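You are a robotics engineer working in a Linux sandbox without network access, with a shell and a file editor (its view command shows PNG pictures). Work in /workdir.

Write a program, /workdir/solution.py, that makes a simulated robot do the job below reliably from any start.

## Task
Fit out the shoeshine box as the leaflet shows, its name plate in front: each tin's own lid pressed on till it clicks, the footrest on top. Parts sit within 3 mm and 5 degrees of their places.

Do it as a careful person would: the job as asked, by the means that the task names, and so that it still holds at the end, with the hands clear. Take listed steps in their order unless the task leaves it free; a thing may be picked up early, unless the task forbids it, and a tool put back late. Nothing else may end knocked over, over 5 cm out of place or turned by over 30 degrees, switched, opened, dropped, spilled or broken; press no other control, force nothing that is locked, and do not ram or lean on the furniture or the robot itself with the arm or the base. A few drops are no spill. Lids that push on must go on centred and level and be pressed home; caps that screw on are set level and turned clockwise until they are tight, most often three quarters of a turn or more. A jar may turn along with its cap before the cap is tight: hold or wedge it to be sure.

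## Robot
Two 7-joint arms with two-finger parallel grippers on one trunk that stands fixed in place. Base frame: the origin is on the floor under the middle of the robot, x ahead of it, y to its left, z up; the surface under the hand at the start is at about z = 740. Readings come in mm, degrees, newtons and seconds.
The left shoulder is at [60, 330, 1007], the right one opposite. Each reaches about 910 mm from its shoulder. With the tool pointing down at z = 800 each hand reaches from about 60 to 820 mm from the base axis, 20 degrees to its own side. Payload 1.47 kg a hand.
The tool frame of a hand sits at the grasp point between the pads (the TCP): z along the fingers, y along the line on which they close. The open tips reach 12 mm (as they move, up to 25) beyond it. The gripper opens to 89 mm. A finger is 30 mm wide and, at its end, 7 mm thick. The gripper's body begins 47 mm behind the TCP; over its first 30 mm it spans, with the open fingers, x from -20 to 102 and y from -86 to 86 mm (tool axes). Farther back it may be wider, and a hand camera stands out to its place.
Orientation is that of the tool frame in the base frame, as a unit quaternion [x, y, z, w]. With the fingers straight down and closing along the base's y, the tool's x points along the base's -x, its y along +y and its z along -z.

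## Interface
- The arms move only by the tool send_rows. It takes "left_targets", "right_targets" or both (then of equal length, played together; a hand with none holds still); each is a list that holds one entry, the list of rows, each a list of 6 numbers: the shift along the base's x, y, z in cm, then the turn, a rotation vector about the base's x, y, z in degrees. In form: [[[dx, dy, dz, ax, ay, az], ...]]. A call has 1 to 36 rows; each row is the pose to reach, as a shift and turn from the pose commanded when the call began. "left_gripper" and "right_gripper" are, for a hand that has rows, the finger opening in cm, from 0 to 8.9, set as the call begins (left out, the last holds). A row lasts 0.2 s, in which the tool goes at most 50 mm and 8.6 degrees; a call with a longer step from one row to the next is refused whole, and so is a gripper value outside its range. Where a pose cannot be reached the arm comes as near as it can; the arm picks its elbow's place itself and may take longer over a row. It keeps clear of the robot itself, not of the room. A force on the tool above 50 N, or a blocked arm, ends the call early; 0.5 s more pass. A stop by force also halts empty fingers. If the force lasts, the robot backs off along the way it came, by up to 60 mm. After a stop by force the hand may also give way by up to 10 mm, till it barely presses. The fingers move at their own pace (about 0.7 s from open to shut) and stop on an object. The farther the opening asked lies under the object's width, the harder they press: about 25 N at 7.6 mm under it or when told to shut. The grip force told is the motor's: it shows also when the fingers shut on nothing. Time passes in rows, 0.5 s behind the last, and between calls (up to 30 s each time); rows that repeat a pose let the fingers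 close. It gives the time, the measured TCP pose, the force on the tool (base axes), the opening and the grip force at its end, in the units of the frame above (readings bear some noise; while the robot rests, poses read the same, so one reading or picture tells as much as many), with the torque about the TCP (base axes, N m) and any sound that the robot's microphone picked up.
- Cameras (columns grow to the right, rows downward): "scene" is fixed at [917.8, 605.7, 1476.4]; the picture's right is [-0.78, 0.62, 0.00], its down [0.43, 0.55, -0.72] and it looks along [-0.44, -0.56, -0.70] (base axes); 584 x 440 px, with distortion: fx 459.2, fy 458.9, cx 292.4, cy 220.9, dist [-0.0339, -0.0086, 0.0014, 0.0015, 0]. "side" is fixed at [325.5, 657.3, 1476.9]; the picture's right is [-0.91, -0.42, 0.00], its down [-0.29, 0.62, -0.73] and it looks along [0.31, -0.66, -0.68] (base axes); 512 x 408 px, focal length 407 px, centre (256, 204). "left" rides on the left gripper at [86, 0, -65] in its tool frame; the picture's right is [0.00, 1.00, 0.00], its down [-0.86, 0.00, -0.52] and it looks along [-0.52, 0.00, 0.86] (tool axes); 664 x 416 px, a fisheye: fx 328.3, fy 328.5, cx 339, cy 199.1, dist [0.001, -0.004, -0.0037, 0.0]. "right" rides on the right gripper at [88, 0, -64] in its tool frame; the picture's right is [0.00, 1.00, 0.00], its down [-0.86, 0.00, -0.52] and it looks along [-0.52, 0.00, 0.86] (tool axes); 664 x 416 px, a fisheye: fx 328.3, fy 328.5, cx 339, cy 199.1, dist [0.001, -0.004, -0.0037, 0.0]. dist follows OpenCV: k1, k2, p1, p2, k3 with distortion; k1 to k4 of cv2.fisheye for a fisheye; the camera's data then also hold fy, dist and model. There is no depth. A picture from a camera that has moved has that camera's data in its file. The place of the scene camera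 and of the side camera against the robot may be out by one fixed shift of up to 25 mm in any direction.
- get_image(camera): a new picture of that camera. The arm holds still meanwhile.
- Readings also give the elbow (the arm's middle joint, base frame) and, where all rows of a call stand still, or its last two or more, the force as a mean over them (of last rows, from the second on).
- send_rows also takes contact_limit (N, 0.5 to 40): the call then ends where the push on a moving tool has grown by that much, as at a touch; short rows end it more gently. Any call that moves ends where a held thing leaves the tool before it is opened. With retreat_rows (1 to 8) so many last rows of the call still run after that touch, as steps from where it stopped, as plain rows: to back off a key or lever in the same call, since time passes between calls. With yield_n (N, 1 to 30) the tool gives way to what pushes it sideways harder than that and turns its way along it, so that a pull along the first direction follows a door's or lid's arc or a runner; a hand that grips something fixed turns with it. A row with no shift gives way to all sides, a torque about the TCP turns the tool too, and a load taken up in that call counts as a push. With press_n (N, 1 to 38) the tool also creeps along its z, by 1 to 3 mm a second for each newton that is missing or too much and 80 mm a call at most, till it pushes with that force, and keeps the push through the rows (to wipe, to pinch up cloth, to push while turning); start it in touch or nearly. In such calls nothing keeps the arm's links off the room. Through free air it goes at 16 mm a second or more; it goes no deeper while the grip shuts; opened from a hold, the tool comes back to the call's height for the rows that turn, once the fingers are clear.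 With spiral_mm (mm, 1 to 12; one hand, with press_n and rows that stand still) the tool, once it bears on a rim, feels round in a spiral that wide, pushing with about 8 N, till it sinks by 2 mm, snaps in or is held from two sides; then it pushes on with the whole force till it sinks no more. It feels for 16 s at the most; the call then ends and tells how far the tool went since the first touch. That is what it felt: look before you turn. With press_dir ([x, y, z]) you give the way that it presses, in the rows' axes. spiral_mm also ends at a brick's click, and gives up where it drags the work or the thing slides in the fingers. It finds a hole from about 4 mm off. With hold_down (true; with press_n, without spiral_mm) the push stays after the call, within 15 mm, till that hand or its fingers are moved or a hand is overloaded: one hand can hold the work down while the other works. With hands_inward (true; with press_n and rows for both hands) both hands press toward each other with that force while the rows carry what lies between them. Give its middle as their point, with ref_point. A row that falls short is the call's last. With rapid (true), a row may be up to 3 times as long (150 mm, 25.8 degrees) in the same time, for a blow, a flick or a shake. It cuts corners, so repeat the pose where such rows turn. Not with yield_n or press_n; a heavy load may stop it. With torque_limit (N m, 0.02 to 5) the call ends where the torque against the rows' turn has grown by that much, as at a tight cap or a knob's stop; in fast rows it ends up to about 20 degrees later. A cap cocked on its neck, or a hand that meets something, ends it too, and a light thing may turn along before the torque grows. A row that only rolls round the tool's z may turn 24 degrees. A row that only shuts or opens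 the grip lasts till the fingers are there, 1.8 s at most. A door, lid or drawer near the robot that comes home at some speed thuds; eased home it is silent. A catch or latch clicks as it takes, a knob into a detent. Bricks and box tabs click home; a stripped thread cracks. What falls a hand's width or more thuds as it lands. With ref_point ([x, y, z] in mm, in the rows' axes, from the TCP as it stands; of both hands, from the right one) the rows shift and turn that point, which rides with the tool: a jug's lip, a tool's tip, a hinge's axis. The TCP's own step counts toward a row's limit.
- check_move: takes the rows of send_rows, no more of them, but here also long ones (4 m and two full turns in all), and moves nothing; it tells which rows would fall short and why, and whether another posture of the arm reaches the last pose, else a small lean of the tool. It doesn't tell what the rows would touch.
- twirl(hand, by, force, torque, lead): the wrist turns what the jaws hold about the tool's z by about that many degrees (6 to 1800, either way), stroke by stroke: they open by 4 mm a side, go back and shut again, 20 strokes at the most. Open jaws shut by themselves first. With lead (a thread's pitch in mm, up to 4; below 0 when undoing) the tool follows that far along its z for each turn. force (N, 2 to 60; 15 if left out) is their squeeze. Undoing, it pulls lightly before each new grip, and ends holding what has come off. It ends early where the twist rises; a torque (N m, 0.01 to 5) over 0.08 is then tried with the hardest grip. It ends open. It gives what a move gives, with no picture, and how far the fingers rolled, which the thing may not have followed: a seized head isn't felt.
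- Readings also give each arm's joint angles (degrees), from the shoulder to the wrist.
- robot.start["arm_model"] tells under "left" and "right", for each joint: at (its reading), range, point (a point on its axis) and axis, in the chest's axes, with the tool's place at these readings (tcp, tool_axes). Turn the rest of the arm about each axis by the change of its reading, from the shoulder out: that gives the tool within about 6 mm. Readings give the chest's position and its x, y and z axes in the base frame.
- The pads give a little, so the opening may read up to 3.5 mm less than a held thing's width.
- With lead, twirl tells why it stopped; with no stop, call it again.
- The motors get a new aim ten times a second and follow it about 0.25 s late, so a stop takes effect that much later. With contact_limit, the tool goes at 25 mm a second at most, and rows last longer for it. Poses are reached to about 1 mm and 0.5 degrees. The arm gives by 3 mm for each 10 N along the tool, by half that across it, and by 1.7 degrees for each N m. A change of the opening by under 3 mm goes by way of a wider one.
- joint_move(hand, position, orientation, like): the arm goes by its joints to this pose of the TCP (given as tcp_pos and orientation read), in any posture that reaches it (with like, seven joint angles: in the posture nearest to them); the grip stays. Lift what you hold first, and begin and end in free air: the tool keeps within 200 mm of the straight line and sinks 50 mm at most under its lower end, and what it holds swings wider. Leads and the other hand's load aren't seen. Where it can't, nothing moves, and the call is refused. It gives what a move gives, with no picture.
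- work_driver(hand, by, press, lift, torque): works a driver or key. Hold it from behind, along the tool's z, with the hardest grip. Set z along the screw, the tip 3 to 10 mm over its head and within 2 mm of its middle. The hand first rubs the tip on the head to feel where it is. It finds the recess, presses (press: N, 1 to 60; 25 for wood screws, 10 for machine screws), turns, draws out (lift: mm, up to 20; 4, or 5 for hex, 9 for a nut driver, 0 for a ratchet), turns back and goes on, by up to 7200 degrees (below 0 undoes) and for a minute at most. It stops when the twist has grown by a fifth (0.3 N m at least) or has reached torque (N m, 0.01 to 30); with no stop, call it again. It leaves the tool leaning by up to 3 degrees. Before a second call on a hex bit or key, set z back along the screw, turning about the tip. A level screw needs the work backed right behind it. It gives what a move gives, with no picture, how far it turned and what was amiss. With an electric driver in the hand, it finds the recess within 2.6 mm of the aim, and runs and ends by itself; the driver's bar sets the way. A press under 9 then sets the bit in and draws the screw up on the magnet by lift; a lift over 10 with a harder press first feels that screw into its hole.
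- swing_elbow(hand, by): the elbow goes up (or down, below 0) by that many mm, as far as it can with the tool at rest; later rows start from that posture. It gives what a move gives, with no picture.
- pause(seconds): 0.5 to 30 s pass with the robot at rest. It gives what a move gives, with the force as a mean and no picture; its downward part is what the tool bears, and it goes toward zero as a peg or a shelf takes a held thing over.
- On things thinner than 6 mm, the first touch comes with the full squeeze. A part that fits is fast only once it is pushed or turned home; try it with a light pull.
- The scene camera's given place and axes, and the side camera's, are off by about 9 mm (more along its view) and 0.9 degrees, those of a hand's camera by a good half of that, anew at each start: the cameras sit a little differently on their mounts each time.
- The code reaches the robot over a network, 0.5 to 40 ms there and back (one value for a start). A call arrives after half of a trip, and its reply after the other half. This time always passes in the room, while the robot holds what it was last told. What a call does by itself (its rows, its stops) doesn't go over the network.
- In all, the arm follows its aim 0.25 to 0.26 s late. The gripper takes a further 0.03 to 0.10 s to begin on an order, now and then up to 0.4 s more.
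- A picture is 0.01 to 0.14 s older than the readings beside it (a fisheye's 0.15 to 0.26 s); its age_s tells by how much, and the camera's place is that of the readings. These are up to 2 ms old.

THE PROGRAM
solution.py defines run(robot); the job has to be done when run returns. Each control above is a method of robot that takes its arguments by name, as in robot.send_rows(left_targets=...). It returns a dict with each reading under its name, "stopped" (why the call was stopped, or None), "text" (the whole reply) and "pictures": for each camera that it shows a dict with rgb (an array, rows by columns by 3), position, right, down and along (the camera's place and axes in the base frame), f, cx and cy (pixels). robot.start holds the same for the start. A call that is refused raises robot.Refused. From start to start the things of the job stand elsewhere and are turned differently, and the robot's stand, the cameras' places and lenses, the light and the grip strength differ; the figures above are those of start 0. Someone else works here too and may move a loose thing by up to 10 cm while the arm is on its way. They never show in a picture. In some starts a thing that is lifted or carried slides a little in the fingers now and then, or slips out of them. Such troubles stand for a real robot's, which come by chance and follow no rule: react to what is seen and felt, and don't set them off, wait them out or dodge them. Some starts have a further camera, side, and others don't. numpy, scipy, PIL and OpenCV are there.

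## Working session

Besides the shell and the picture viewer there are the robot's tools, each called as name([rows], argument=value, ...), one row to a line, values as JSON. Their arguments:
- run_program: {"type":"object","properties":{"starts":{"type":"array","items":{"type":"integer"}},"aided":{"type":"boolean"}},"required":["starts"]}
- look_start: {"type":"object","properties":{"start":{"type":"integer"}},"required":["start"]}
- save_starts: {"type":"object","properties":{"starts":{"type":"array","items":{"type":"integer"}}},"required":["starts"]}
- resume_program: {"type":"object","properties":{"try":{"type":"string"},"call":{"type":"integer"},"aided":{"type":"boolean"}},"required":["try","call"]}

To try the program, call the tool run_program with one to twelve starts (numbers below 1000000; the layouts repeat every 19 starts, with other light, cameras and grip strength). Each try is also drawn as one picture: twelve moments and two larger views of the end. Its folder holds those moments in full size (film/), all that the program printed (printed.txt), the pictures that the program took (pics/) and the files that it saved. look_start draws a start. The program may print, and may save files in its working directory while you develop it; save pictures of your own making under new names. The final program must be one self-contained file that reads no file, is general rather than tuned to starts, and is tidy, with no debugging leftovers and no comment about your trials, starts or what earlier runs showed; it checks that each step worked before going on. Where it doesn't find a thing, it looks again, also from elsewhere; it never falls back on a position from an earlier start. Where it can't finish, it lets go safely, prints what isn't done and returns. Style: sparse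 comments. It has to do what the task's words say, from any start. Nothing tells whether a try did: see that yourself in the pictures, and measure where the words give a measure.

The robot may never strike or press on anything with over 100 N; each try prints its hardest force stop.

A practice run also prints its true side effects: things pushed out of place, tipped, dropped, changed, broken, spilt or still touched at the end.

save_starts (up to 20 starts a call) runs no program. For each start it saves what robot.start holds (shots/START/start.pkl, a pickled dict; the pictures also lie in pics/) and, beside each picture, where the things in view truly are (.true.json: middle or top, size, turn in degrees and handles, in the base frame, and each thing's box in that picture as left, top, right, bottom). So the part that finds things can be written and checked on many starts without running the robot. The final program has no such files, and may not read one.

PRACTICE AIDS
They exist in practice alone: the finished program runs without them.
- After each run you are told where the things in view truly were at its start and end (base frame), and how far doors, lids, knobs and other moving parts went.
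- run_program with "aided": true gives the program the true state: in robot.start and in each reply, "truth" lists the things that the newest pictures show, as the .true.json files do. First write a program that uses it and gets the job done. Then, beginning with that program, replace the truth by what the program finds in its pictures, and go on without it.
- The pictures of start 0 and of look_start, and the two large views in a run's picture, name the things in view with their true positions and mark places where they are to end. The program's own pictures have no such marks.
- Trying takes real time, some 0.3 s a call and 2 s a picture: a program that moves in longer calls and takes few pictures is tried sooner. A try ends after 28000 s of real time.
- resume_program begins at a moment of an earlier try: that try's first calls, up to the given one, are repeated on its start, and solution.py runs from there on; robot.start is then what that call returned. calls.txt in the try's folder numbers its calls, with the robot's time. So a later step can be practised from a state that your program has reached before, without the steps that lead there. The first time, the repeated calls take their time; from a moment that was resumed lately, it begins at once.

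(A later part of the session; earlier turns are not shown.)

```bash
cd /workdir && cat src/f_job.py
```

```text
# ---------------------------------------------------------------- the job

# Views for the left hand, mirrored for the right: spot from the box's middle, distance, azimuth, pitch.
FIRST_LOOK = [(-20, 90, 390, 0, 10), (-20, 40, 370, -50, 10)]
SURVEY = [(-10, 60, 340, 0, 10), (90, 90, 300, 0, 25), (20, 50, 290, 60, 0), (20, 130, 310, -70, 0),
          (-225, 110, 300, 0, 0), (-215, 410, 300, 0, 0), (10, 310, 300, 70, 0), (30, 470, 300, 0, 0),
          (170, 390, 300, 0, 25)]
SECOND_SURVEY = [(-140, 0, 280, -60, 0), (0, 20, 280, 30, 15), (130, 200, 280, -40, 25), (-60, 240, 280, -40, 0),
                 (-290, 250, 280, 50, 0), (-130, 500, 280, -50, 0), (120, 500, 280, 30, 25)]
# The room that is left free round the spot where a part went missing.
UNSURE = Shape([block(both(130), both(130), (0, 110), 'unknown')], 0)


def offset(part, goal):
    """How far a part's foot and middle are from their places, and by how much it is turned."""
    height = part.shape.corners[:, 2].max()
    shift = np.linalg.norm(placed(part.T - goal, np.outer((0, height / 2), Z)), axis=1).max()
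    turn = angle(part.T[:3, 2], goal[:3, 2])
    if part.kind not in ROUND:
        turn = max(turn, 90 - abs(90 - angle(part.T[:3, 0], goal[:3, 0])))
    return shift, turn


class Job:
    def __init__(self, robot):
        latest = dict(robot.start)
        self.arms = [Arm(robot, side, latest) for side in ('left', 'right')]
        self.bench = Thing('bench', BENCH, pose((640, 0, BOARD_Z)))
        self.box = Thing('box', BOX)
        self.seats = {Thing(name, SHAPES[name]): seat for step in STEPS for name, seat in step}
        self.fitted, self.aside, self.last_seen = set(), [], {}
        self.moves, self.puts, self.presses = Counter(), Counter(), Counter()
        self.reviewed, self.shaken = set(), False

    def things(self, *but):
        """All that is known to stand on the table."""
        but += tuple(arm.held for arm in self.arms)
        return [t for t in (self.bench, self.box, *self.seats) if t.T is not None and t not in but]

    def relief(self, *but):
        return Relief(self.things(*but) + [Thing('unsure', UNSURE, pose((*spot[:2], BOARD_Z)))
                                           for part, spot in self.last_seen.items() if part.T is None])

    def tin_of(self, lid):
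        return next(t for t in self.seats if t.name == lid.name.replace('lid', 'tin'))

    def goal(self, part):
        if part.kind == 'lid':
            return pose(self.tin_of(part).T[:3, 3] + Z * LID_SEAT, self.box.T[:3, :3])
        return self.box.T @ self.seats[part]

    def rails(self, name):
        return [self.bench.T @ pose((*spot, 0)) for spot in RAILS if 'divider' in name]

    def other(self, arm):
        return self.arms[arm is self.arms[0]]

    def park(self, arm):
        if np.linalg.norm((arm.tool - arm.rest)[:3, 3]) > 15:
            arm.travel(arm.rest, self.relief())
            arm.home()

    def use(self, arm):
        self.park(self.other(arm))
        if arm.twisted and not arm.held:
            self.park(arm)
        return arm

    def nearest_arm(self, point):
        return self.use(min(self.arms, key=lambda arm: np.linalg.norm(point - arm.shoulder)
                            + 0.15 * np.linalg.norm(point - arm.tool[:3, 3])))

    # ------------------------------------------------------------ looking

    def look(self, arm, point, distance, azimuth, pitch=0):
        R, relief = facing(azimuth, pitch), self.relief()
        tool = arm.drawn_in(pose(point - R @ (CAMERA + distance * CLEAR_SIGHT), R), 15)
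        tool[0, 3] = max(tool[0, 3], 290)
        arm.travel(arm.drawn_in(raised(tool, relief.lift(tool, arm.skin(), 16, 25)), 12), relief)
        return arm.photo()

    def look_round(self, arm, point, distance):
        """Three views of a point from different sides."""
        azimuth = heading(point - arm.shoulder)
        first = -65 * np.sign(arm.wrist(arm.tool)[2] or 1)
        return [self.look(arm, point, distance, azimuth + side) for side in (first, 0, -first)]

    def survey(self, spots):
        views = []
        for arm in self.arms:
            self.use(arm)
            for dx, dy, distance, azimuth, pitch in spots:
                point = self.bench.T[:3, 3] + (dx, dy * arm.sign, 0)
                views.append(self.look(arm, point, distance, azimuth * arm.sign, pitch))
        return views

    def on_table(self, points):
        dx, dy, _ = (points - self.bench.T[:3, 3]).T
        return (abs(dy) < 585) & (dx > -440) & (dx < 330)

    def seek(self, views, region=None):
        """Searches the views for the missing parts; tells whether all are found."""
        missing = [t for t in self.seats if t.T is None]
        return len(identify(missing, views, self.things(), region or self.on_table, self.rails)) == len(missing)

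    def seek_round(self, point, distance):
        views = self.look_round(self.nearest_arm(point), point, distance)
        self.seek(views, lambda points: np.linalg.norm((points - point)[:, :2], axis=1) < 170)
        return views

    def take_stock(self):
        """Finds the box and all parts, and calibrates the hand cameras on the way."""
        for arm in self.arms:
            arm.home()
        views = self.survey(FIRST_LOOK)
        for spots in (SURVEY, SECOND_SURVEY):
            for arm in self.arms:
                arm.mount[:] = 0
            for view in views:
                view.place()
            self.box.T = find_box(views, [self.bench])
            self.bench.T = pose(self.box.T[:3, 3])
            views += self.survey(spots)
            if calibrate(self.box, views) > 0.45:
                break
        else:
            raise Hopeless('the box is not found')
        self.bench.T = pose(self.box.T[:3, 3])
        if not self.seek(views):
            self.seek(views + self.survey(SECOND_SURVEY))
        for name in ('short divider', 'post'):
            pair = [t for t in self.seats if t.name == name]
            if all(t.T is not None for t in pair) and pair[0].centre[1] > pair[1].centre[1]:
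                pair[0].T, pair[1].T = pair[1].T, pair[0].T

    def lose(self, part):
        self.last_seen[part], part.T = part.centre, None
        self.fitted.discard(part)

    def find_again(self, part):
        views = self.seek_round(np.r_[self.last_seen[part][:2], BOARD_Z], 290) if part in self.last_seen else []
        for spots in (SURVEY, SECOND_SURVEY):
            if part.T is None:
                views += self.survey(spots)
                self.seek(views)
            if part.T is None and identify([part], views, self.things(), self.on_table, self.rails, bar=0.5):
                guess, part.T = part.centre, None
                views += self.seek_round(guess, 200)
        if part.T is None:
            raise Hopeless(f'the {part.name} is nowhere to be seen')
        for thing in self.things(self.bench, self.box, part, *self.fitted):
            if np.linalg.norm(thing.centre - part.centre) < 200 and not self.still_there(thing, views):
                self.lose(thing)

    def still_there(self, part, views):
        """Whether the views agree with where a part is thought to be, or don't show that place."""
        trial, others = Thing(part.name, part.shape, part.T), self.things(part)
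        for view in views:
            view.set_backdrop(others)
        return (rate(part.shape, part.T[None], views)[2][0] < 0.3
                or belief(trial, views, fit(trial, views, others, (2, 1.5, 1), RESTING / 10)) > 0.6)

    def confirm(self, part, views):
        """Measures a part in fresh views; tells whether it is where it was thought to be."""
        others, start = self.things(part), part.T
        for view in views:
            view.set_backdrop(others)
        if belief(part, views, measure_closely(part, views, others)) > 0.8:
            tell_ends(part, views, others)
            return True
        part.T = start
        return False

    def box_in(self, views):
        """The box as the views show it, and how well they bear that out; several views also trim the camera."""
        trial = Thing('box', BOX, self.box.T)
        others = self.things(self.box) + [arm.held for arm in self.arms if arm.held]
        support = fit(trial, views, others, (3, 2, 1.5, 1), RESTING)
        if support > 0.45 and len(views) > 1:
            support = fit(trial, views, others, (2.5, 1.5, 1), RESTING, mounts=[views[0].mount], play=MOUNT_TRIM)
        return trial, support

    def follow_box(self, arm, views):
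        """Measures the box, which is loose, and moves all that is in it along."""
        inside = [t for t in self.things(self.bench, self.box)
                  if (abs(apply(inv(self.box.T), t.centre))[:2] < (85, 155)).all()]

        def shift(T):
            for thing in inside:
                thing.T = T @ inv(self.box.T) @ thing.T
            self.box.T = T

        box, support = self.box_in(views)
        if support < 0.4:
            views = self.look_round(arm, self.box.T[:3, 3], 350)
            shift(find_box(views, self.things(self.box, *inside)))
            box, support = self.box_in(views)
            if support < 0.3:
                raise Hopeless('the box is not found')
        shift(box.T)

    def check_seat(self, part, views, limit):
        """Measures a part that should be in its place; tells whether it sits there well."""
        goal, others = self.goal(part), self.things(part)
        level, free = (Thing(part.name, part.shape, goal) for _ in range(2))
        support = fit(level, views, others, (4, 3, 2, 1.5, 1), RESTING)
        if support < max(0.55 if part.kind == 'divider' else 0.3, 0.75 * fit(free, views, others, (4, 3, 2, 1.5, 1))):
            return False
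        shift, turn = offset(level, goal)
        part.T = level.T
        return shift < limit and (turn < 4 or part.kind == 'post')

    def check_hold(self, arm, views):
        """Corrects the grasp if the part has slid between the pads."""
        part = arm.held
        if part.kind in ('tin', 'lid') or len(views) > 1:
            trial = Thing(part.name, part.shape, part.T)
            support = fit_in_hand(trial, arm.tool, views)
            sideways = (trial.centre - part.centre) * (1, 1, 0)
            # One view tells distance poorly, and parts slide downward.
            if len(views) == 1 and np.linalg.norm(sideways) < 3.5:
                trial.T = pose(-sideways) @ trial.T
            shift, turn = offset(trial, part.T)
            if support > 0.4 and (shift > 2.5 or turn > 4):
                part.T, arm.grasp = trial.T, Grasp(inv(trial.T) @ arm.tool, arm.grasp.width)

    def review(self):
        """Looks over the whole box and takes up again what no longer sits well."""
        arm = self.nearest_arm(self.box.centre)
        views = sum((self.look_round(arm, apply(self.box.T, (0, y, 30)), 240) for y in both(65)), [])
        self.follow_box(arm, views)
        self.fitted = {part for part in self.fitted if self.check_seat(part, views, 2.5)}
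        self.shaken = False

    # ------------------------------------------------------------ taking hold

    def plan(self, part, goal, relief, holder=None):
        stands = [T for T in self.rails(part.name)
                  if not any(overlap(Thing(part.name, part.shape, T), t) for t in self.things(part, self.bench))]
        return Plan(self.arms, part, goal, relief, stands, holder)

    def plan_pick(self, part, goal):
        """A plan whose first moves the robot agrees it can make, or None."""
        relief = self.relief(part)
        for _ in range(10):
            plan = self.plan(part, goal, relief)
            if plan.cost == np.inf:
                break
            arm, tool = self.use(plan.arm), plan.pose_at(plan.start)[0]
            way = [arm.drawn_in(backed(tool, 45), 4), tool, raised(tool, 15)]
            then = plan.next_pose()
            if not arm.can_follow(way):
                arm.shunned.append(tool)
            elif not arm.can_follow(way + [arm.drawn_in(raised(then, 50), 4), then]):
                arm.shunned.append(then)
            else:
                return plan
        return None

    def easiest(self, tools, cost):
        """The arm that is best placed for one of the poses, and which; None if none can be reached."""
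        for _ in range(10):
            total = np.array([arm.strain(tools, 20) + cost for arm in self.arms])
            if not np.isfinite(total).any():
                break
            a, k = np.unravel_index(total.argmin(), total.shape)
            arm = self.use(self.arms[a])
            if arm.can_follow([arm.drawn_in(backed(tools[k], 45), 4), tools[k]]):
                return arm, k
            arm.shunned.append(tools[k])
        return None, None

    def set_neighbour_aside(self, part, goal):
        """Chooses a neighbour that has to go, because it keeps the fingers from a part."""
        places = np.array([part.T] if goal is None else [part.T, goal])
        near = KDTree(np.concatenate(placed(places, part.shape.edges[:, :3])))
        gaps = {t: near.query(apply(t.T, t.shape.edges[:, :3]))[0].min()
                for t in self.things(part, self.bench, self.box, *self.fitted, *self.aside)}
        loose = [t for t in sorted(gaps, key=gaps.get)[:3] if gaps[t] < 100]
        for group in [(t,) for t in loose] + list(itertools.combinations(loose, 2)):
            if self.plan(part, goal, self.relief(part, *group)).cost < np.inf:
                self.aside.insert(0, group[0])
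                return True
        return False

    def lift_clear(self, part):
        """Takes a part that lies awkwardly by any pinch, and lays it on open ground."""
        tools, widths, cost = map(np.concatenate, zip(*(rough_pinches(part, seed) for seed in range(20))))
        crowd, gaps = crowding(tools, widths, self.relief(part))
        arm, k = self.easiest(tools, cost + crowd)
        if arm:
            self.take(arm, part, tools[k], Grasp(inv(part.T) @ tools[k], widths[k]), gaps[k])
            self.lay_down(arm)
        return bool(arm)

    def drag_clear(self, part):
        """Draws a part by its top away from what keeps the fingers off it."""
        relief = self.relief(part)
        shift = way_out(part, relief)
        point = part.centre + unit(shift) * min(0.3 * np.ptp(apply(part.T, part.shape.corners) @ unit(shift)) - 15, 40) * (part.shape.radius > 50)
        point[2] = Relief([part]).under(point, 4)
        tools = np.array([pose(point, rot(0, 0, yaw)) @ grasp.T for yaw in range(0, 180, 15)
                          for grasp in pinches(0, X, Z, [np.zeros(3)], (0, 15, 30))])
        crowd = sum(crowding(raised(pose(s) @ tools, 1), np.zeros(len(tools)), relief)[0] for s in (0 * shift, shift))
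        arm, k = self.easiest(tools, crowd)
        if not arm or np.linalg.norm(shift) < 3:
            return False
        arm.travel(arm.drawn_in(raised(tools[k], 25), 4), self.relief(), **arm.opening(0))
        arm.feel(raised(tools[k], -4), 3)
        arm.go([pose(shift) @ arm.tool], 4, press_n=4, press_dir=[0, 0, -1])
        arm.go([arm.drawn_in(raised(arm.tool, 40), 4)], 12)
        part.T = pose(shift) @ part.T
        return True

    def close_on(self, arm, part, tool, grasp):
        """Goes in from before the tool's pose and grips the part."""
        if not arm.reach(tool, 1.2) and np.linalg.norm((arm.tool - tool)[:3, 3]) > 2.5:
            arm.shunned.append(tool)
            arm.go([arm.drawn_in(backed(tool, 45), 4)], 12)
            raise Trouble(f'the fingers met something beside the {part.name}')
        opening = arm.width
        arm.grip(0)
        if not -4 < arm.width - grasp.width < 3:
            arm.grip(opening)
            arm.go([arm.drawn_in(backed(tool, 45), 4)], 12)
            raise Trouble(f'the fingers missed the {part.name}')
        miss = (inv(tool) @ arm.tool)[:3, 3] * (1, 0, 1)
        arm.held, arm.grasp = part, Grasp(grasp.T @ pose(miss), grasp.width)
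        part.T = arm.tool @ inv(arm.grasp.T)

    def take(self, arm, part, tool, grasp, gap):
        arm.travel(arm.drawn_in(backed(tool, 45), 4), self.relief(), **arm.opening(grasp.width + 2 * gap))
        if fit(Thing(part.name, part.shape, part.T), [arm.photo()], self.things(part), (2, 1.5, 1), RESTING / 20) < 0.2:
            self.lose(part)
            raise Trouble(f'the {part.name} is no longer where it was')
        self.close_on(arm, part, tool, grasp)
        rise = self.relief().lift(part.T, part.shape.edges[:, :3], 3, 4)
        arm.feel(arm.drawn_in(raised(arm.tool, np.clip(rise, 10, 50)), 2), 15, 8)

    def pick(self, part):
        goal = None if part in self.aside else self.goal(part)
        plan = self.plan_pick(part, goal)
        if plan:
            tool, gap = plan.pose_at(plan.start)
            self.take(plan.arm, part, tool, plan.grasp, gap)
        elif not (self.set_neighbour_aside(part, goal) or self.lift_clear(part) or self.drag_clear(part)):
            raise Hopeless(f'there is no way to take hold of the {part.name}')

    def hand_over(self, giver, meeting):
        part, taker, relief = giver.held, self.other(giver), self.relief()
        grasp = meeting.turn @ meeting.grasp.T
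        lift = max(relief.lift(meeting.T @ giver.grasp.T, giver.skin(), 16, 25),
                   relief.lift(meeting.T @ grasp, HAND_SKIN, 16, 25))
        giver.travel(raised(meeting.T, lift) @ giver.grasp.T, relief)
        taker.travel(backed(part.T @ grasp, 90), relief, **taker.opening(meeting.grasp.width + 14))
        self.check_hold(giver, [giver.photo(), taker.photo()])
        tool = part.T @ grasp
        taker.go([backed(tool, 40)], 15)
        try:
            self.close_on(taker, part, tool, meeting.grasp)
        except Trouble:
            taker.go([backed(tool, 120)], 20)
            self.park(taker)
            raise
        giver.let_go(7, 110)
        self.park(giver)

    # ------------------------------------------------------------ putting down

    def carry(self, arm):
        """Takes the held part to its place, to a free spot, or to the other hand."""
        part = arm.held
        goal = None if part in self.aside else self.goal(part)
        for _ in range(12):
            plan = self.plan(part, goal, self.relief(), arm)
            if plan.cost == np.inf:
                break
            if not arm.can_follow([arm.drawn_in(raised(plan.next_pose(), 50), 4), plan.next_pose()]):
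                arm.shunned.append(plan.next_pose())
            elif isinstance(plan.move, Meeting):
                return self.hand_over(arm, plan.move)
            else:
                return self.put(arm, plan, plan.move.T is goal)
        self.lay_down(arm)

    def lay_down(self, arm):
        """Lays the held part on open ground just as it hangs."""
        part, relief = arm.held, self.relief()
        tools = free_places(part, part.T[:3, :3], relief, 300) @ arm.grasp.T
        cost = arm.strain(tools, 50) + relief.lift(raised(tools, 15), arm.skin(), 16, 0)
        if not np.isfinite(cost).any():
            raise Hopeless(f'there is no way to put the {part.name} down')
        arm.travel(raised(tools[cost.argmin()], 30), relief)
        arm.feel(raised(arm.tool, -45), 3, 3)
        self.aside = [t for t in self.aside if t is not part]
        arm.let_go(7)
        self.lose(part)

    def put(self, arm, plan, final):
        part, turn, relief = arm.held, plan.move.turn[plan.index], self.relief()
        tool = plan.next_pose()
        arm.travel(arm.drawn_in(raised(tool, relief.lift(tool, arm.skin(), 8, 12)), 4), relief)
        view = arm.photo()
        self.check_hold(arm, [view])
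        if final:
            box, support = self.box_in([view])
            if support < 0.3 or offset(box, self.box.T)[0] > 4:
                before = self.box.T
                self.follow_box(arm, self.look_round(arm, self.box.centre, 300))
                if offset(self.box, before)[0] > 4:
                    raise Trouble('the box has moved')
                arm.travel(arm.drawn_in(raised(tool, relief.lift(tool, arm.skin(), 8, 12)), 4), relief)
        tool = plan.move.T @ turn @ arm.grasp.T
        entry = ENTRY.get(part.kind, 0) if final else 12 * (part.kind == 'divider' and plan.move.T[2, 2] > 0.9)
        self.puts[part] += final
        lidding, arm.clicked = final and part.kind == 'lid', False
        arm.reach(raised(tool, entry + 7), 0.6, arm.foot())
        if lidding:
            if arm.push(tool, (6, 12, 16)):
                part = self.join(part, arm)
                arm.set_down(self.goal(part) @ turn @ arm.grasp.T)
        elif not (arm.insert(tool, entry) if entry else arm.set_down(tool)) and final:
            arm.feel(arm.drawn_in(raised(tool, entry + 25), 4), 15, 8)
            self.aside.insert(0, part)
            self.shaken = True
            raise Trouble(f'the {part.name} does not go into its place')
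        self.aside = [t for t in self.aside if t is not part]
        # A lid that touches down early has brought its tin along, so it is fast.
        if part.kind == 'lid' and self.puts[part] and not final and (arm.tool - tool)[2, 3] > 9:
            self.join(part)
        else:
            part.T = raised(part.T, (tool - arm.tool)[2, 3])
        arm.let_go(min(plan.move.gap[plan.index], 4))
        if lidding and arm.clicked and part.kind == 'lid':
            self.join(part)

    def join(self, lid, holder=None):
        """From its click on, a lid is one with its tin."""
        tin = self.tin_of(lid)
        closed = Thing(f'closed {tin.name}', SHAPES[f'closed {tin.name}'], lid.T @ pose(-Z * LID_SEAT))
        self.seats = {closed if t is tin else t: seat for t, seat in self.seats.items() if t is not lid}
        self.fitted.discard(tin)
        self.aside = [t for t in self.aside if t not in (tin, lid)]
        if holder:
            holder.held, holder.grasp = closed, Grasp(raised(holder.grasp.T, LID_SEAT), holder.grasp.width)
        return closed

    def press(self, part):
        """Presses a lid or a divider with the shut fingers; tells whether it has gone home."""
        goal, (_, half, top) = self.goal(part), part.shape.corners.max(0)
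        self.presses[part] += 1
        rests = []
        for y in (0,) if part.kind == 'lid' else both(0.65 * half):
            touches = [grasp.T for grasp in pinches(0, X, Z, [(0, y, top)], (0, 30))]
            tools = np.concatenate(goal @ (np.eye(4)[None] if y else twins(part.kind))[:, None] @ touches)
            arm, k = self.easiest(tools, crowding(raised(tools, 4), np.zeros(len(tools)), self.relief(part))[0])
            if not arm:
                return False
            tool = tools[k]
            arm.travel(arm.drawn_in(raised(tool, 30), 4), self.relief(), **arm.opening(0))
            arm.push(tool, (12, 22, 30) if part.kind == 'lid' else (8, 8))
            rests.append(abs(arm.tool - tool)[2, 3])
            arm.go([arm.drawn_in(raised(tool, 40), 4)], 12)
        return arm.clicked if part.kind == 'lid' else max(rests) < 2

    # ------------------------------------------------------------ the steps

    def attend(self, part):
        """Looks closely at a part, and then accepts it, presses it home or picks it up."""
        arm = self.nearest_arm(part.centre)
        views = self.look_round(arm, part.centre, 150 + 0.8 * part.shape.radius)
        near = part not in self.aside and offset(part, self.goal(part))[0] < 12
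        if near:
            self.follow_box(arm, views)
        if near and part.kind != 'lid':
            seated = self.check_seat(part, views, 2.4 if part.kind in ENTRY else min(1.5 + 0.3 * self.puts[part], 2.4))
            if part.kind == 'divider':
                seated = ((self.fitted or notches_shown(part, views, self.things(part)) > -0.05)
                          and (seated or self.presses[part] < 3 and self.press(part)))
            if seated:
                return self.fitted.add(part)
        if not self.confirm(part, views):
            return self.lose(part)
        shift, turn = offset(part, self.goal(part))
        if near and part.kind == 'divider' and shift < 2.4 and turn < 3:
            return self.fitted.add(part)
        if near and part.kind == 'lid':
            if self.presses[part] <= self.puts[part] and shift < 4.5 and turn < 8:
                return self.press(part) and self.join(part)
            self.aside.append(part)
            self.shaken = True
        self.pick(part)

    def advance(self):
        """Makes the next move; tells whether there was one left to make."""
        holder = next((arm for arm in self.arms if arm.held), None)
        lost = [part for part in self.seats if part.T is None]
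        waiting = self.aside + [part for part in self.seats if part not in self.fitted]
        part = holder.held if holder else next(iter(lost + waiting), None)
        stage = part.kind if part else 'end'
        self.moves[part] += 1
        if self.moves[part] > 30:
            raise Hopeless(f'the {part.name} will not go into its place' if part else 'the parts do not stay in place')
        try:
            if holder:
                self.carry(holder)
            elif lost:
                self.find_again(part)
            elif not self.aside and (self.shaken or stage in {'post', 'end'} - self.reviewed):
                self.review()
                self.reviewed.add(stage)
            elif part:
                self.attend(part)
            else:
                return False
        except Dropped as trouble:
            print(trouble)
            self.lose(trouble.part)
            self.shaken = True
        except Trouble as trouble:
            print(trouble)
        return True

    def do(self):
        self.take_stock()
        while self.advance():
            pass

    def finish(self):
        for arm in self.arms:
            if arm.held:
                arm.feel(raised(arm.tool, TABLE_Z - arm.tool[2, 3]))
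                arm.let_go(6)
            self.park(arm)


def run(robot):
    job = Job(robot)
    for stage in (job.do, job.finish):
        try:
            stage()
        except (Trouble, Hopeless, robot.Refused) as trouble:
            print(f'Stopped: {trouble}')
    undone = [part.name for part in job.seats if part not in job.fitted]
    print(f"Not done: {', '.join(undone)}" if undone else 'The box is fitted out.')
```

```bash
cd /workdir && cat src/d_arm.py src/e_plan.py
```

```text
# ---------------------------------------------------------------- an arm

DOWN = np.diag([-1.0, 1, -1])
CAMERA, CLEAR_SIGHT = np.array([86, 0, -65]), np.array([-0.36, 0, 0.93])


def facing(azimuth, pitch=0.0):
    """Fingers down with the camera towards an azimuth, leaning that way by the pitch."""
    return rot(0, 0, azimuth + 180) @ rot(0, pitch, 0) @ DOWN


class Arm:
    def __init__(self, robot, side, latest):
        self.robot, self.side, self.latest = robot, side, latest
        self.sign = 1 if side == 'left' else -1
        self.shoulder = np.add(latest['chest position'], latest['arm_model'][side]['point'][0])
        self.rest = pose((380, 450 * self.sign, 1020), facing(0))
        self.mount = np.zeros(6)
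        self.held = self.grasp = None
        self.shunned, self.clicked = [], False

    @property
    def tool(self):
        return pose(self.latest[f'{self.side}_tcp_pos'],
                    Rotation.from_quat(self.latest[f'{self.side}_orientation']).as_matrix())

    @property
    def width(self):
        return float(self.latest[f'{self.side}_gripper_width'])

    @property
    def twisted(self):
        return abs(self.latest[f'{self.side}_joint angles'][2]) > 60

    def wrist(self, tools):
        """Estimates of the reach to spare, the wrist's bend and its roll."""
        z = tools[..., :3, 2]
        flange = tools[..., :3, 3] - 246.8 * z - self.shoulder
        along = np.sum(flange * z, -1)
        span = np.hypot(np.linalg.norm(flange - z * along[..., None], axis=-1) - 76, along)
        droop = np.arccos(np.clip((span ** 2 + 351 ** 2 - 298 ** 2) / (702 * span), -1, 1)) + 0.22
        pitch = np.maximum(np.arcsin(unit(flange)[..., 2]) - droop, -0.9)[..., None]
        forearm = unit(flange * (1, 1, 0)) * np.cos(pitch) + Z * np.sin(pitch)
        x, y = (np.sum(forearm * tools[..., :3, k], -1) for k in (0, 1))
        return 648.9 - span, angle(forearm, z), np.degrees(np.arctan2(-y, x))

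    def strain(self, tools, rise=0):
        """A cost for how awkward the poses are; inf where the arm can't take them."""
        slack, bend, roll = self.wrist(tools)
        slack = np.minimum(slack, self.wrist(raised(tools, rise))[0])
        tilt = angle(tools[..., :3, 2], -Z)
        flange = tools[..., :3, 3] - 246.8 * tools[..., :3, 2]
        across = -self.sign * flange[..., 1]
        cost = ((tilt / 50) ** 2 + (roll / 140) ** 4 + (np.maximum(22 - slack, 0) / 13) ** 2
                + (np.maximum(40 - bend, 0) / 15) ** 2 + np.maximum(across + 100, 0) / 250)
        able = ((slack > 5) & (slack < 420) & (abs(roll) < 150) & (bend > 14) & (tilt < 100)
                & (across < 220) & (flange[..., 0] > 200))
        for T in self.shunned:
            able &= (np.linalg.norm((tools - T)[..., :3, 3], axis=-1) > 12) | (abs(tools - T)[..., :3, :3].max((-1, -2)) > 0.2)
        return np.where(able, cost, np.inf)

    def drawn_in(self, tools, spare=10):
        """The poses, shifted towards the shoulder as far as is needed to reach them."""
        for _ in range(3):
            lack = np.maximum(spare - self.wrist(tools)[0], 0)[..., None]
            tools = pose(lack * unit((self.shoulder - backed(tools, 246.8)[..., :3, 3]) * (1, 1, 0))) @ tools
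        return tools

    def line(self, a, b, step=45, turn=8):
        """Poses after a up to b, rolling the way that keeps the wrist off its stop."""
        swing = unit(np.cross(a[:3, 2], b[:3, 2])) * angle(a[:3, 2], b[:3, 2])
        first, swung, last = self.wrist(np.array([a, pose(b[:3, 3], rot(swing) @ a[:3, :3]), b]))[2]
        twist = last - first - wrap(swung - first)
        n = int(max(np.linalg.norm((b - a)[:3, 3]) / step, np.hypot(np.linalg.norm(swing), twist) / turn)) + 1
        t = np.arange(1, n + 1)[:, None] / n
        return list(pose(a[:3, 3] + t * (b - a)[:3, 3], rot(t * swing) @ a[:3, :3] @ rot(t * twist * Z)))

    def skin(self):
        """Points over the hand and what it holds, which may swing a little, in the tool's frame."""
        points = [HAND_SKIN, finger_skin(self.width)[::2]]
        if self.held:
            shape = self.held.shape
            outline = np.r_[shape.corners, shape.edges[::5, :3]]
            points += [apply(spin(0, swing, 0) @ inv(self.grasp.T), outline) for swing in (-5, 5)]
        return np.concatenate(points)

    def route(self, start, end, relief):
        """Poses that go up from the start, over all that is in the way, and down to the end."""
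        across = np.array([start] + self.line(start, end, 35))
        for _ in range(2):
            height = across[:, 2, 3] + relief.lift(across, self.skin(), 16, 18)
            height = np.minimum(np.maximum.accumulate(height), np.maximum.accumulate(height[::-1])[::-1])
            k = np.arange(len(height))
            across[:, 2, 3] = (height - 15 * abs(k - k[:, None])).max(1)
            across = self.drawn_in(across, 4)
        return [across[0], *across, across[-1], across[-1], *self.line(across[-1], end, 20)]

    def rows(self, poses):
        start, rows, last = self.tool, [], np.zeros(3)
        for T in poses:
            turn = turn_of(T @ inv(start))
            last = min((turn + 360 * k * unit(turn) for k in (0, -1, 1)), key=lambda v: np.linalg.norm(v - last))
            rows.append([*map(float, (T - start)[:3, 3] / 10), *map(float, last)])
        return {f'{self.side}_targets': [rows]}

    def can_follow(self, way):
        poses = [self.tool]
        for T in way:
            poses += self.line(poses[-1], T, 300, 45)
        return 'short' not in self.robot.check_move(**self.rows(poses[1:37]))['text']

    def listen(self, reply):
        self.clicked |= 'snap' in reply['text'] or 'click' in reply['text']
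        return reply

    def note(self, reply):
        self.latest.update(self.listen(reply))
        if self.held:
            self.held.T = self.tool @ inv(self.grasp.T)
        return reply

    def send(self, poses, **options):
        """One call along the poses; tells whether it got to their end."""
        reply = self.note(self.robot.send_rows(**self.rows(poses), **options))
        if self.held and ('left the tool' in (reply['stopped'] or '') or self.width < 0.5 * self.grasp.width):
            part, self.held = self.held, None
            self.grip(self.width + 10)
            raise Dropped(part)
        return not reply['stopped'] and 'out of reach' not in reply['text']

    def go(self, way, step=45, **options):
        poses = [self.tool]
        for T in way:
            poses += self.line(poses[-1], T, step)
        for k in range(1, len(poses), 20):
            if not self.send(poses[k:k + 20], **options):
                return False
        return True

    def travel(self, end, relief, **options):
        if not self.go(self.route(self.tool, end, relief) + [end], 30 if self.held else 45, **options):
            self.shunned.append(end)
            raise Trouble(f'the {self.side} arm was held up on its way')

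    def feel(self, end, force=4, step=5):
        """Moves gently towards a pose; tells whether it got there without touching anything."""
        return self.go([end], step, contact_limit=force)

    def reach(self, end, tolerance, points=np.zeros((1, 3))):
        """Feels its way to a pose and corrects it till the points of the tool's frame are where they should be."""
        for _ in range(5):
            if not self.feel(end, 5):
                return False
            if np.linalg.norm(placed(self.tool - end, points) * (1, 1, 0.6), axis=1).max() < tolerance:
                break
        return True

    def foot(self):
        """The lowest corners of the held part, in the tool's frame."""
        corners = self.held.shape.corners * (self.held.kind not in ROUND)
        return apply(inv(self.grasp.T), corners[corners[:, 2] == 0])

    def set_down(self, tool):
        """Lowers the held part till it stands, and again if that is not quite on the spot; tells whether it is down."""
        for attempt in range(4):
            if attempt:
                self.go([raised(self.tool, 2), raised(tool, rest + 2)], 2)
            self.feel(raised(tool, -8), 3, 1.5)
            rest = (self.tool - tool)[2, 3]
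            if np.linalg.norm(placed(self.tool - tool, self.foot())[:, :2].mean(0)) < 0.8:
                break
        return rest < 12

    def insert(self, tool, entry):
        """Lowers the held part into its slots; where it catches, tries the likeliest spot not tried yet."""
        spots = np.moveaxis(np.mgrid[-8:8.1:0.25, -8:8.1:0.25], 0, -1)
        closing = unit(tool[:2, 1])
        odds = np.exp(-0.5 * (spots @ closing / 0.9) ** 2) / (1 + (spots @ (closing[::-1] * (1, -1)) / 1.5) ** 2)
        aim, level = tool, entry
        for _ in range(32):
            if self.feel(raised(aim, level - 6), 3, 1.2):
                for _ in range(2):
                    self.feel(raised(aim, -8), 8, 3)
            rest, misses = (self.tool - tool)[2, 3], placed(self.tool - tool, self.foot())[:, :2]
            if rest < 7.5:
                return rest > -5
            if rest < level - 6:
                odds = np.exp(-0.5 * np.sum((spots - misses.mean(0)) ** 2, -1))
            odds *= 1 - 0.8 * (abs(spots[..., None, :] - misses).max((-1, -2)) < 0.9)
            level = min(level, rest)
            aim = pose((*spots.reshape(-1, 2)[gaussian_filter(odds, 2).argmax()], 0)) @ tool
            self.go([raised(self.tool, 2.5), raised(aim, rest + 2.5)], 3)
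        return False

    def push(self, tool, forces):
        """Presses down at a pose, each time harder, till something clicks; tells whether it did."""
        self.clicked = False
        for force in forces:
            if not self.clicked:
                self.feel(raised(tool, -10), force, 3)
        return self.clicked

    def opening(self, width):
        return {f'{self.side}_gripper': float(np.clip(width, 0, 89)) / 10}

    def grip(self, width):
        self.send([self.tool], **self.opening(width))

    def let_go(self, gap, back=45):
        self.held = None
        self.grip(self.width + 2 * gap)
        self.go([self.drawn_in(backed(self.tool, back), 3)], 12)

    def home(self):
        self.note(self.robot.joint_move(
            hand=self.side, position=self.rest[:3, 3].tolist(), like=[-20, -25, 0, 130, 0, 75, -20],
            orientation=Rotation.from_matrix(self.rest[:3, :3]).as_quat().tolist()))

    def photo(self):
        picture = self.listen(self.robot.get_image(camera=self.side))['pictures'][self.side]
        return View(picture, self.mount, self.tool, self.width)

# ---------------------------------------------------------------- choosing grasps

def crowding(tools, widths, relief):
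    """A cost for how near the hands come to things (inf where they touch), and how far each finger may open."""
    cost, gaps = np.full(len(tools), np.inf), np.zeros(len(tools))
    free = relief.lift(tools, HAND_SKIN, 16, 4) == 0
    for width in np.unique(widths[free]):
        k = np.flatnonzero(free & (widths == width))
        k = k[relief.lift(tools[k], finger_skin(width), 0, 0.7) == 0]
        for gap, margin, price in ((7, 4, 0), (3, 3, 0.5), (2.5, 2, 1.5), (2, 1, 2.5), (2, 0, 4)):
            fits = relief.lift(tools[k], finger_skin(width + 2 * gap), margin, 0.7) == 0
            cost[k[fits]], gaps[k[fits]], k = price, gap, k[~fits]
    return cost, gaps


class Stances:
    """For each arm and grasp, the easiest way to have the hand at a part that lies at T."""

    def __init__(self, arms, part, T, grasps, relief, rise=20, leans=(0,)):
        # A divider in its rails follows a hand that leans a little, which lengthens the reach.
        slants = np.array([nudged(np.eye(4), np.r_[0, 0, 0, lean * Y], Z * 30) for lean in leans])
        turns = (slants[:, None] @ twins(part.kind)).reshape(-1, 4, 4)
        tools = T @ turns[:, None] @ np.array([g.T for g in grasps])
        cost = np.array([arm.strain(tools, rise) for arm in arms])
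        cost += np.repeat(np.abs(leans) / 6, len(turns) // len(leans))[:, None]
        able, gaps = np.isfinite(cost).any(0), np.zeros(tools.shape[:2])
        widths = np.broadcast_to([g.width for g in grasps], able.shape)
        crowd, gaps[able] = crowding(tools[able], widths[able], relief)
        cost[:, able] += crowd
        best = cost.argmin(1)
        self.T, self.cost, self.turn, self.gap = T, cost.min(1), turns[best], gaps[best, np.arange(len(grasps))]


def free_places(part, lie, relief, count):
    """Poses on level, empty ground where the part could be set aside."""
    chance = np.random.default_rng(2)
    spots = np.c_[chance.uniform(340, 700, 3000), chance.normal(0, 170, 3000), np.zeros(3000)]
    poses = pose(spots, rot(np.outer(chance.integers(12, size=3000) * 30, Z)) @ lie) @ pose(-part.shape.centre)
    points = placed(poses, np.r_[part.shape.corners, part.shape.edges[::5, :3]])
    high, low = relief.under(points, 24).max(1), relief.under(points, -10).min(1)
    poses[:, 2, 3] += high - points[..., 2].min(1)
    return poses[(high - low < 0.5) & (high < BOARD_Z + 0.5) & (abs(spots[:, 1]) < 380)][:count]


def rough_pinches(part, seed, count=2000):
    """Random pinches from above that would hold a part as it lies: the tool's poses, the widths and costs."""
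    chance = np.random.default_rng(seed)
    points = apply(part.T, chance.permutation(np.r_[part.shape.edges[:, :3], part.shape.faces[::4, :3]])[:900])
    y = chance.choice(np.concatenate((part.T @ twins(part.kind))[:, :3, :3].swapaxes(1, 2)), 3 * count)
    y = unit(y + np.outer(chance.normal(size=len(y)) * chance.random(len(y)) * 0.35, Z))
    y = y[abs(y[:, 2]) < 0.6][:count]
    z = (rot(y * chance.normal(0, 25, (len(y), 1))) @ unit(y * y[:, 2:] - Z)[..., None])[..., 0]
    R = np.stack([np.cross(y, z), y, z], -1)
    tips = chance.choice(points, len(y)) + chance.uniform(-2, 2, y.shape) + 15 * R[..., 0] * np.clip(3 * R[:, 2:, 0], -1, 1)
    along, across, deep = np.moveaxis((points - tips[:, None]) @ R, -1, 0)
    on_pads = (abs(along) < 13) & (deep < -2) & (deep > -28)
    ends, spots, counts = [], [], []
    for side in (-1, 1):
        ends.append(np.where(abs(along) < 15, side * across, -99).max(1))
        touch = on_pads & (side * across > ends[-1][:, None] - 0.5)
        counts.append(touch.sum(1))
        spots.append(np.stack([np.sum(v * touch, 1) / np.maximum(counts[-1], 1) for v in (along, deep)], 1))
    widths, skew = np.ceil(np.sum(ends, 0)), np.linalg.norm(spots[0] - spots[1], axis=1)
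    good = ((np.min(counts, 0) > 1) & (widths > 5) & (widths < 72) & (skew < 0.4 * widths)
            & ~((abs(along) < 45) & (deep < -60)).any(1))
    widths, tips = np.clip(widths, 0, 89), tips + y * (ends[1] - ends[0])[:, None] / 2
    lever = np.linalg.norm((tips + R[..., 0] * spots[0][:, :1] - part.centre)[:, :2], axis=1)
    cost = lever / 20 + 12 / (1 + np.min(counts, 0))
    return pose(tips - z * tip_of(widths)[:, None], R)[good], widths[good], cost[good]


def way_out(part, relief):
    """The straight, level shift that brings a part furthest clear of all round it."""
    shifts = np.moveaxis(np.mgrid[-70:71:2, -70:71:2, :1], 0, -1)[:, :, 0]
    free = relief.lift(pose(shifts) @ part.T, part.shape.edges[::3, :3], -2, -1.5) == 0
    free[34:37, 34:37] = True
    steps = np.rint(35 + np.linspace(0, 0.5, 36)[:, None, None, None] * shifts).astype(int)
    room = np.minimum(2 * distance_transform_edt(free), 22) * free[steps[..., 0], steps[..., 1]].all(0)
    far = np.linalg.norm((part.centre + shifts - Meeting.POINT)[..., :2], axis=-1)
    return shifts.reshape(-1, 3)[np.argmax(room - 0.04 * far - 0.03 * np.linalg.norm(shifts, axis=-1))]


class Meeting:
    """Where one arm can pass a part, held by one grasp, to the other arm's grasp."""
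    POINT = np.array([480, 0, 950])

    def __init__(self, giver, taker, part, held, taken):
        self.cost = np.inf
        hand = Shape([block(*spans, 'unknown') for spans in HAND] + finger_bodies(held.width)
                     + finger_bodies(held.width + 14), 0)
        skin = np.r_[HAND_SKIN, finger_skin(taken.width), finger_skin(taken.width + 14)]
        azimuth, tilt, roll = np.mgrid[-45:46:15, 30:91:15, 0:360:15].reshape(3, -1)
        R = rot(np.outer(azimuth - 90 * giver.sign, Z)) @ rot(np.outer(-tilt, Y)) @ DOWN @ rot(np.outer(roll, Z))
        poses = pose(self.POINT, R @ held.T[:3, :3].T) @ pose(-part.shape.centre)
        strain = giver.strain(poses @ held.T)
        for turn in twins(part.kind)[::6 if part.kind in ROUND else 1]:
            tools = poses @ turn @ taken.T
            cost = np.where(tools[:, 1, 2] * giver.sign > 0.35, strain + taker.strain(tools), np.inf)
            if cost.min() < self.cost and hand.material_at(apply(inv(held.T) @ turn @ taken.T, skin), 6).max() < 0:
                self.cost, self.T, self.turn = cost.min(), poses[cost.argmin()], turn


class Plan:
    """The next move of the cheapest way to bring a part to its goal (to any free place, if that is None).

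    Without a holder it is a pick; with one it is the goal, a free place, or a meeting with the other arm.
    """
    SET_ASIDE, HAND_OVER = 5, 6

    def __init__(self, arms, part, goal, relief, stands, holder=None):
        grasps = GRASPS[part.name] + ([Grasp(holder.grasp.T, holder.grasp.width, np.inf)] if holder else [])
        self.arms, self.part, self.grasps = arms, part, grasps
        self.own = np.array([g.cost for g in grasps])
        self.to_go, self.moves = np.full((2, len(grasps)), np.inf), {}
        if holder:
            first = np.full_like(self.to_go, np.inf)
            first[arms.index(holder), -1] = 0
        else:
            upright = part.kind == 'divider' and part.T[2, 2] > 0.95
            self.start = Stances(arms, part, part.T, grasps, relief, 20, (0, -5, 5, -9, 9) if upright else (0,))
            first = self.start.cost + self.own
        if goal is not None:
            self.offer(Stances(arms, part, goal, grasps, relief, 50), 0)
        if np.isfinite(first).any() and (first + self.to_go).min() > (first.min() + self.SET_ASIDE + 1):
            self.add_detours(relief, [*stands, *free_places(part, LIES[part.kind][0], relief, 30)], goal is None, first)
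        a, k = np.unravel_index((first + self.to_go).argmin(), first.shape)
        self.cost, self.index = (first + self.to_go)[a, k], (a, k)
        self.arm, self.grasp, self.move = arms[a], grasps[k], self.moves.get((a, k))

    def offer(self, stances, rest):
        for index in zip(*np.nonzero(stances.cost + rest < self.to_go)):
            self.to_go[index], self.moves[index] = stances.cost[index] + rest, stances

    def add_detours(self, relief, places, anywhere, first):
        arms, part, grasps = self.arms, self.part, self.grasps
        places = [Stances(arms, part, T, grasps, relief) for T in places]
        meetings = {}
        for attempt in range(4):
            for place in places:
                self.offer(place, 0 if anywhere else (place.cost + self.own + self.to_go).min() + self.SET_ASIDE)
            if attempt == 1 and (first + self.to_go).min() > 16:
                square = [k for k, g in enumerate(grasps) if abs(g.T[:3, 2]).max() > 0.999 or g.cost == np.inf]
                meetings = {(a, k, j): Meeting(arms[a], arms[1 - a], part, grasps[k], grasps[j])
                            for a, k, j in itertools.product((0, 1), square, square) if grasps[j].cost < np.inf}
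            for (a, k, j), meeting in meetings.items():
                cost = 0.3 * meeting.cost + self.own[j] + self.to_go[1 - a, j] + self.HAND_OVER
                if cost < self.to_go[a, k]:
                    self.to_go[a, k], self.moves[a, k], meeting.grasp = cost, meeting, grasps[j]

    def pose_at(self, stances):
        """The tool's pose and the fingers' gap for the chosen arm and grasp."""
        return stances.T @ stances.turn[self.index] @ self.grasp.T, stances.gap[self.index]

    def next_pose(self):
        """Where the hand goes with the part."""
        return self.move.T @ self.grasp.T if isinstance(self.move, Meeting) else self.pose_at(self.move)[0]
```

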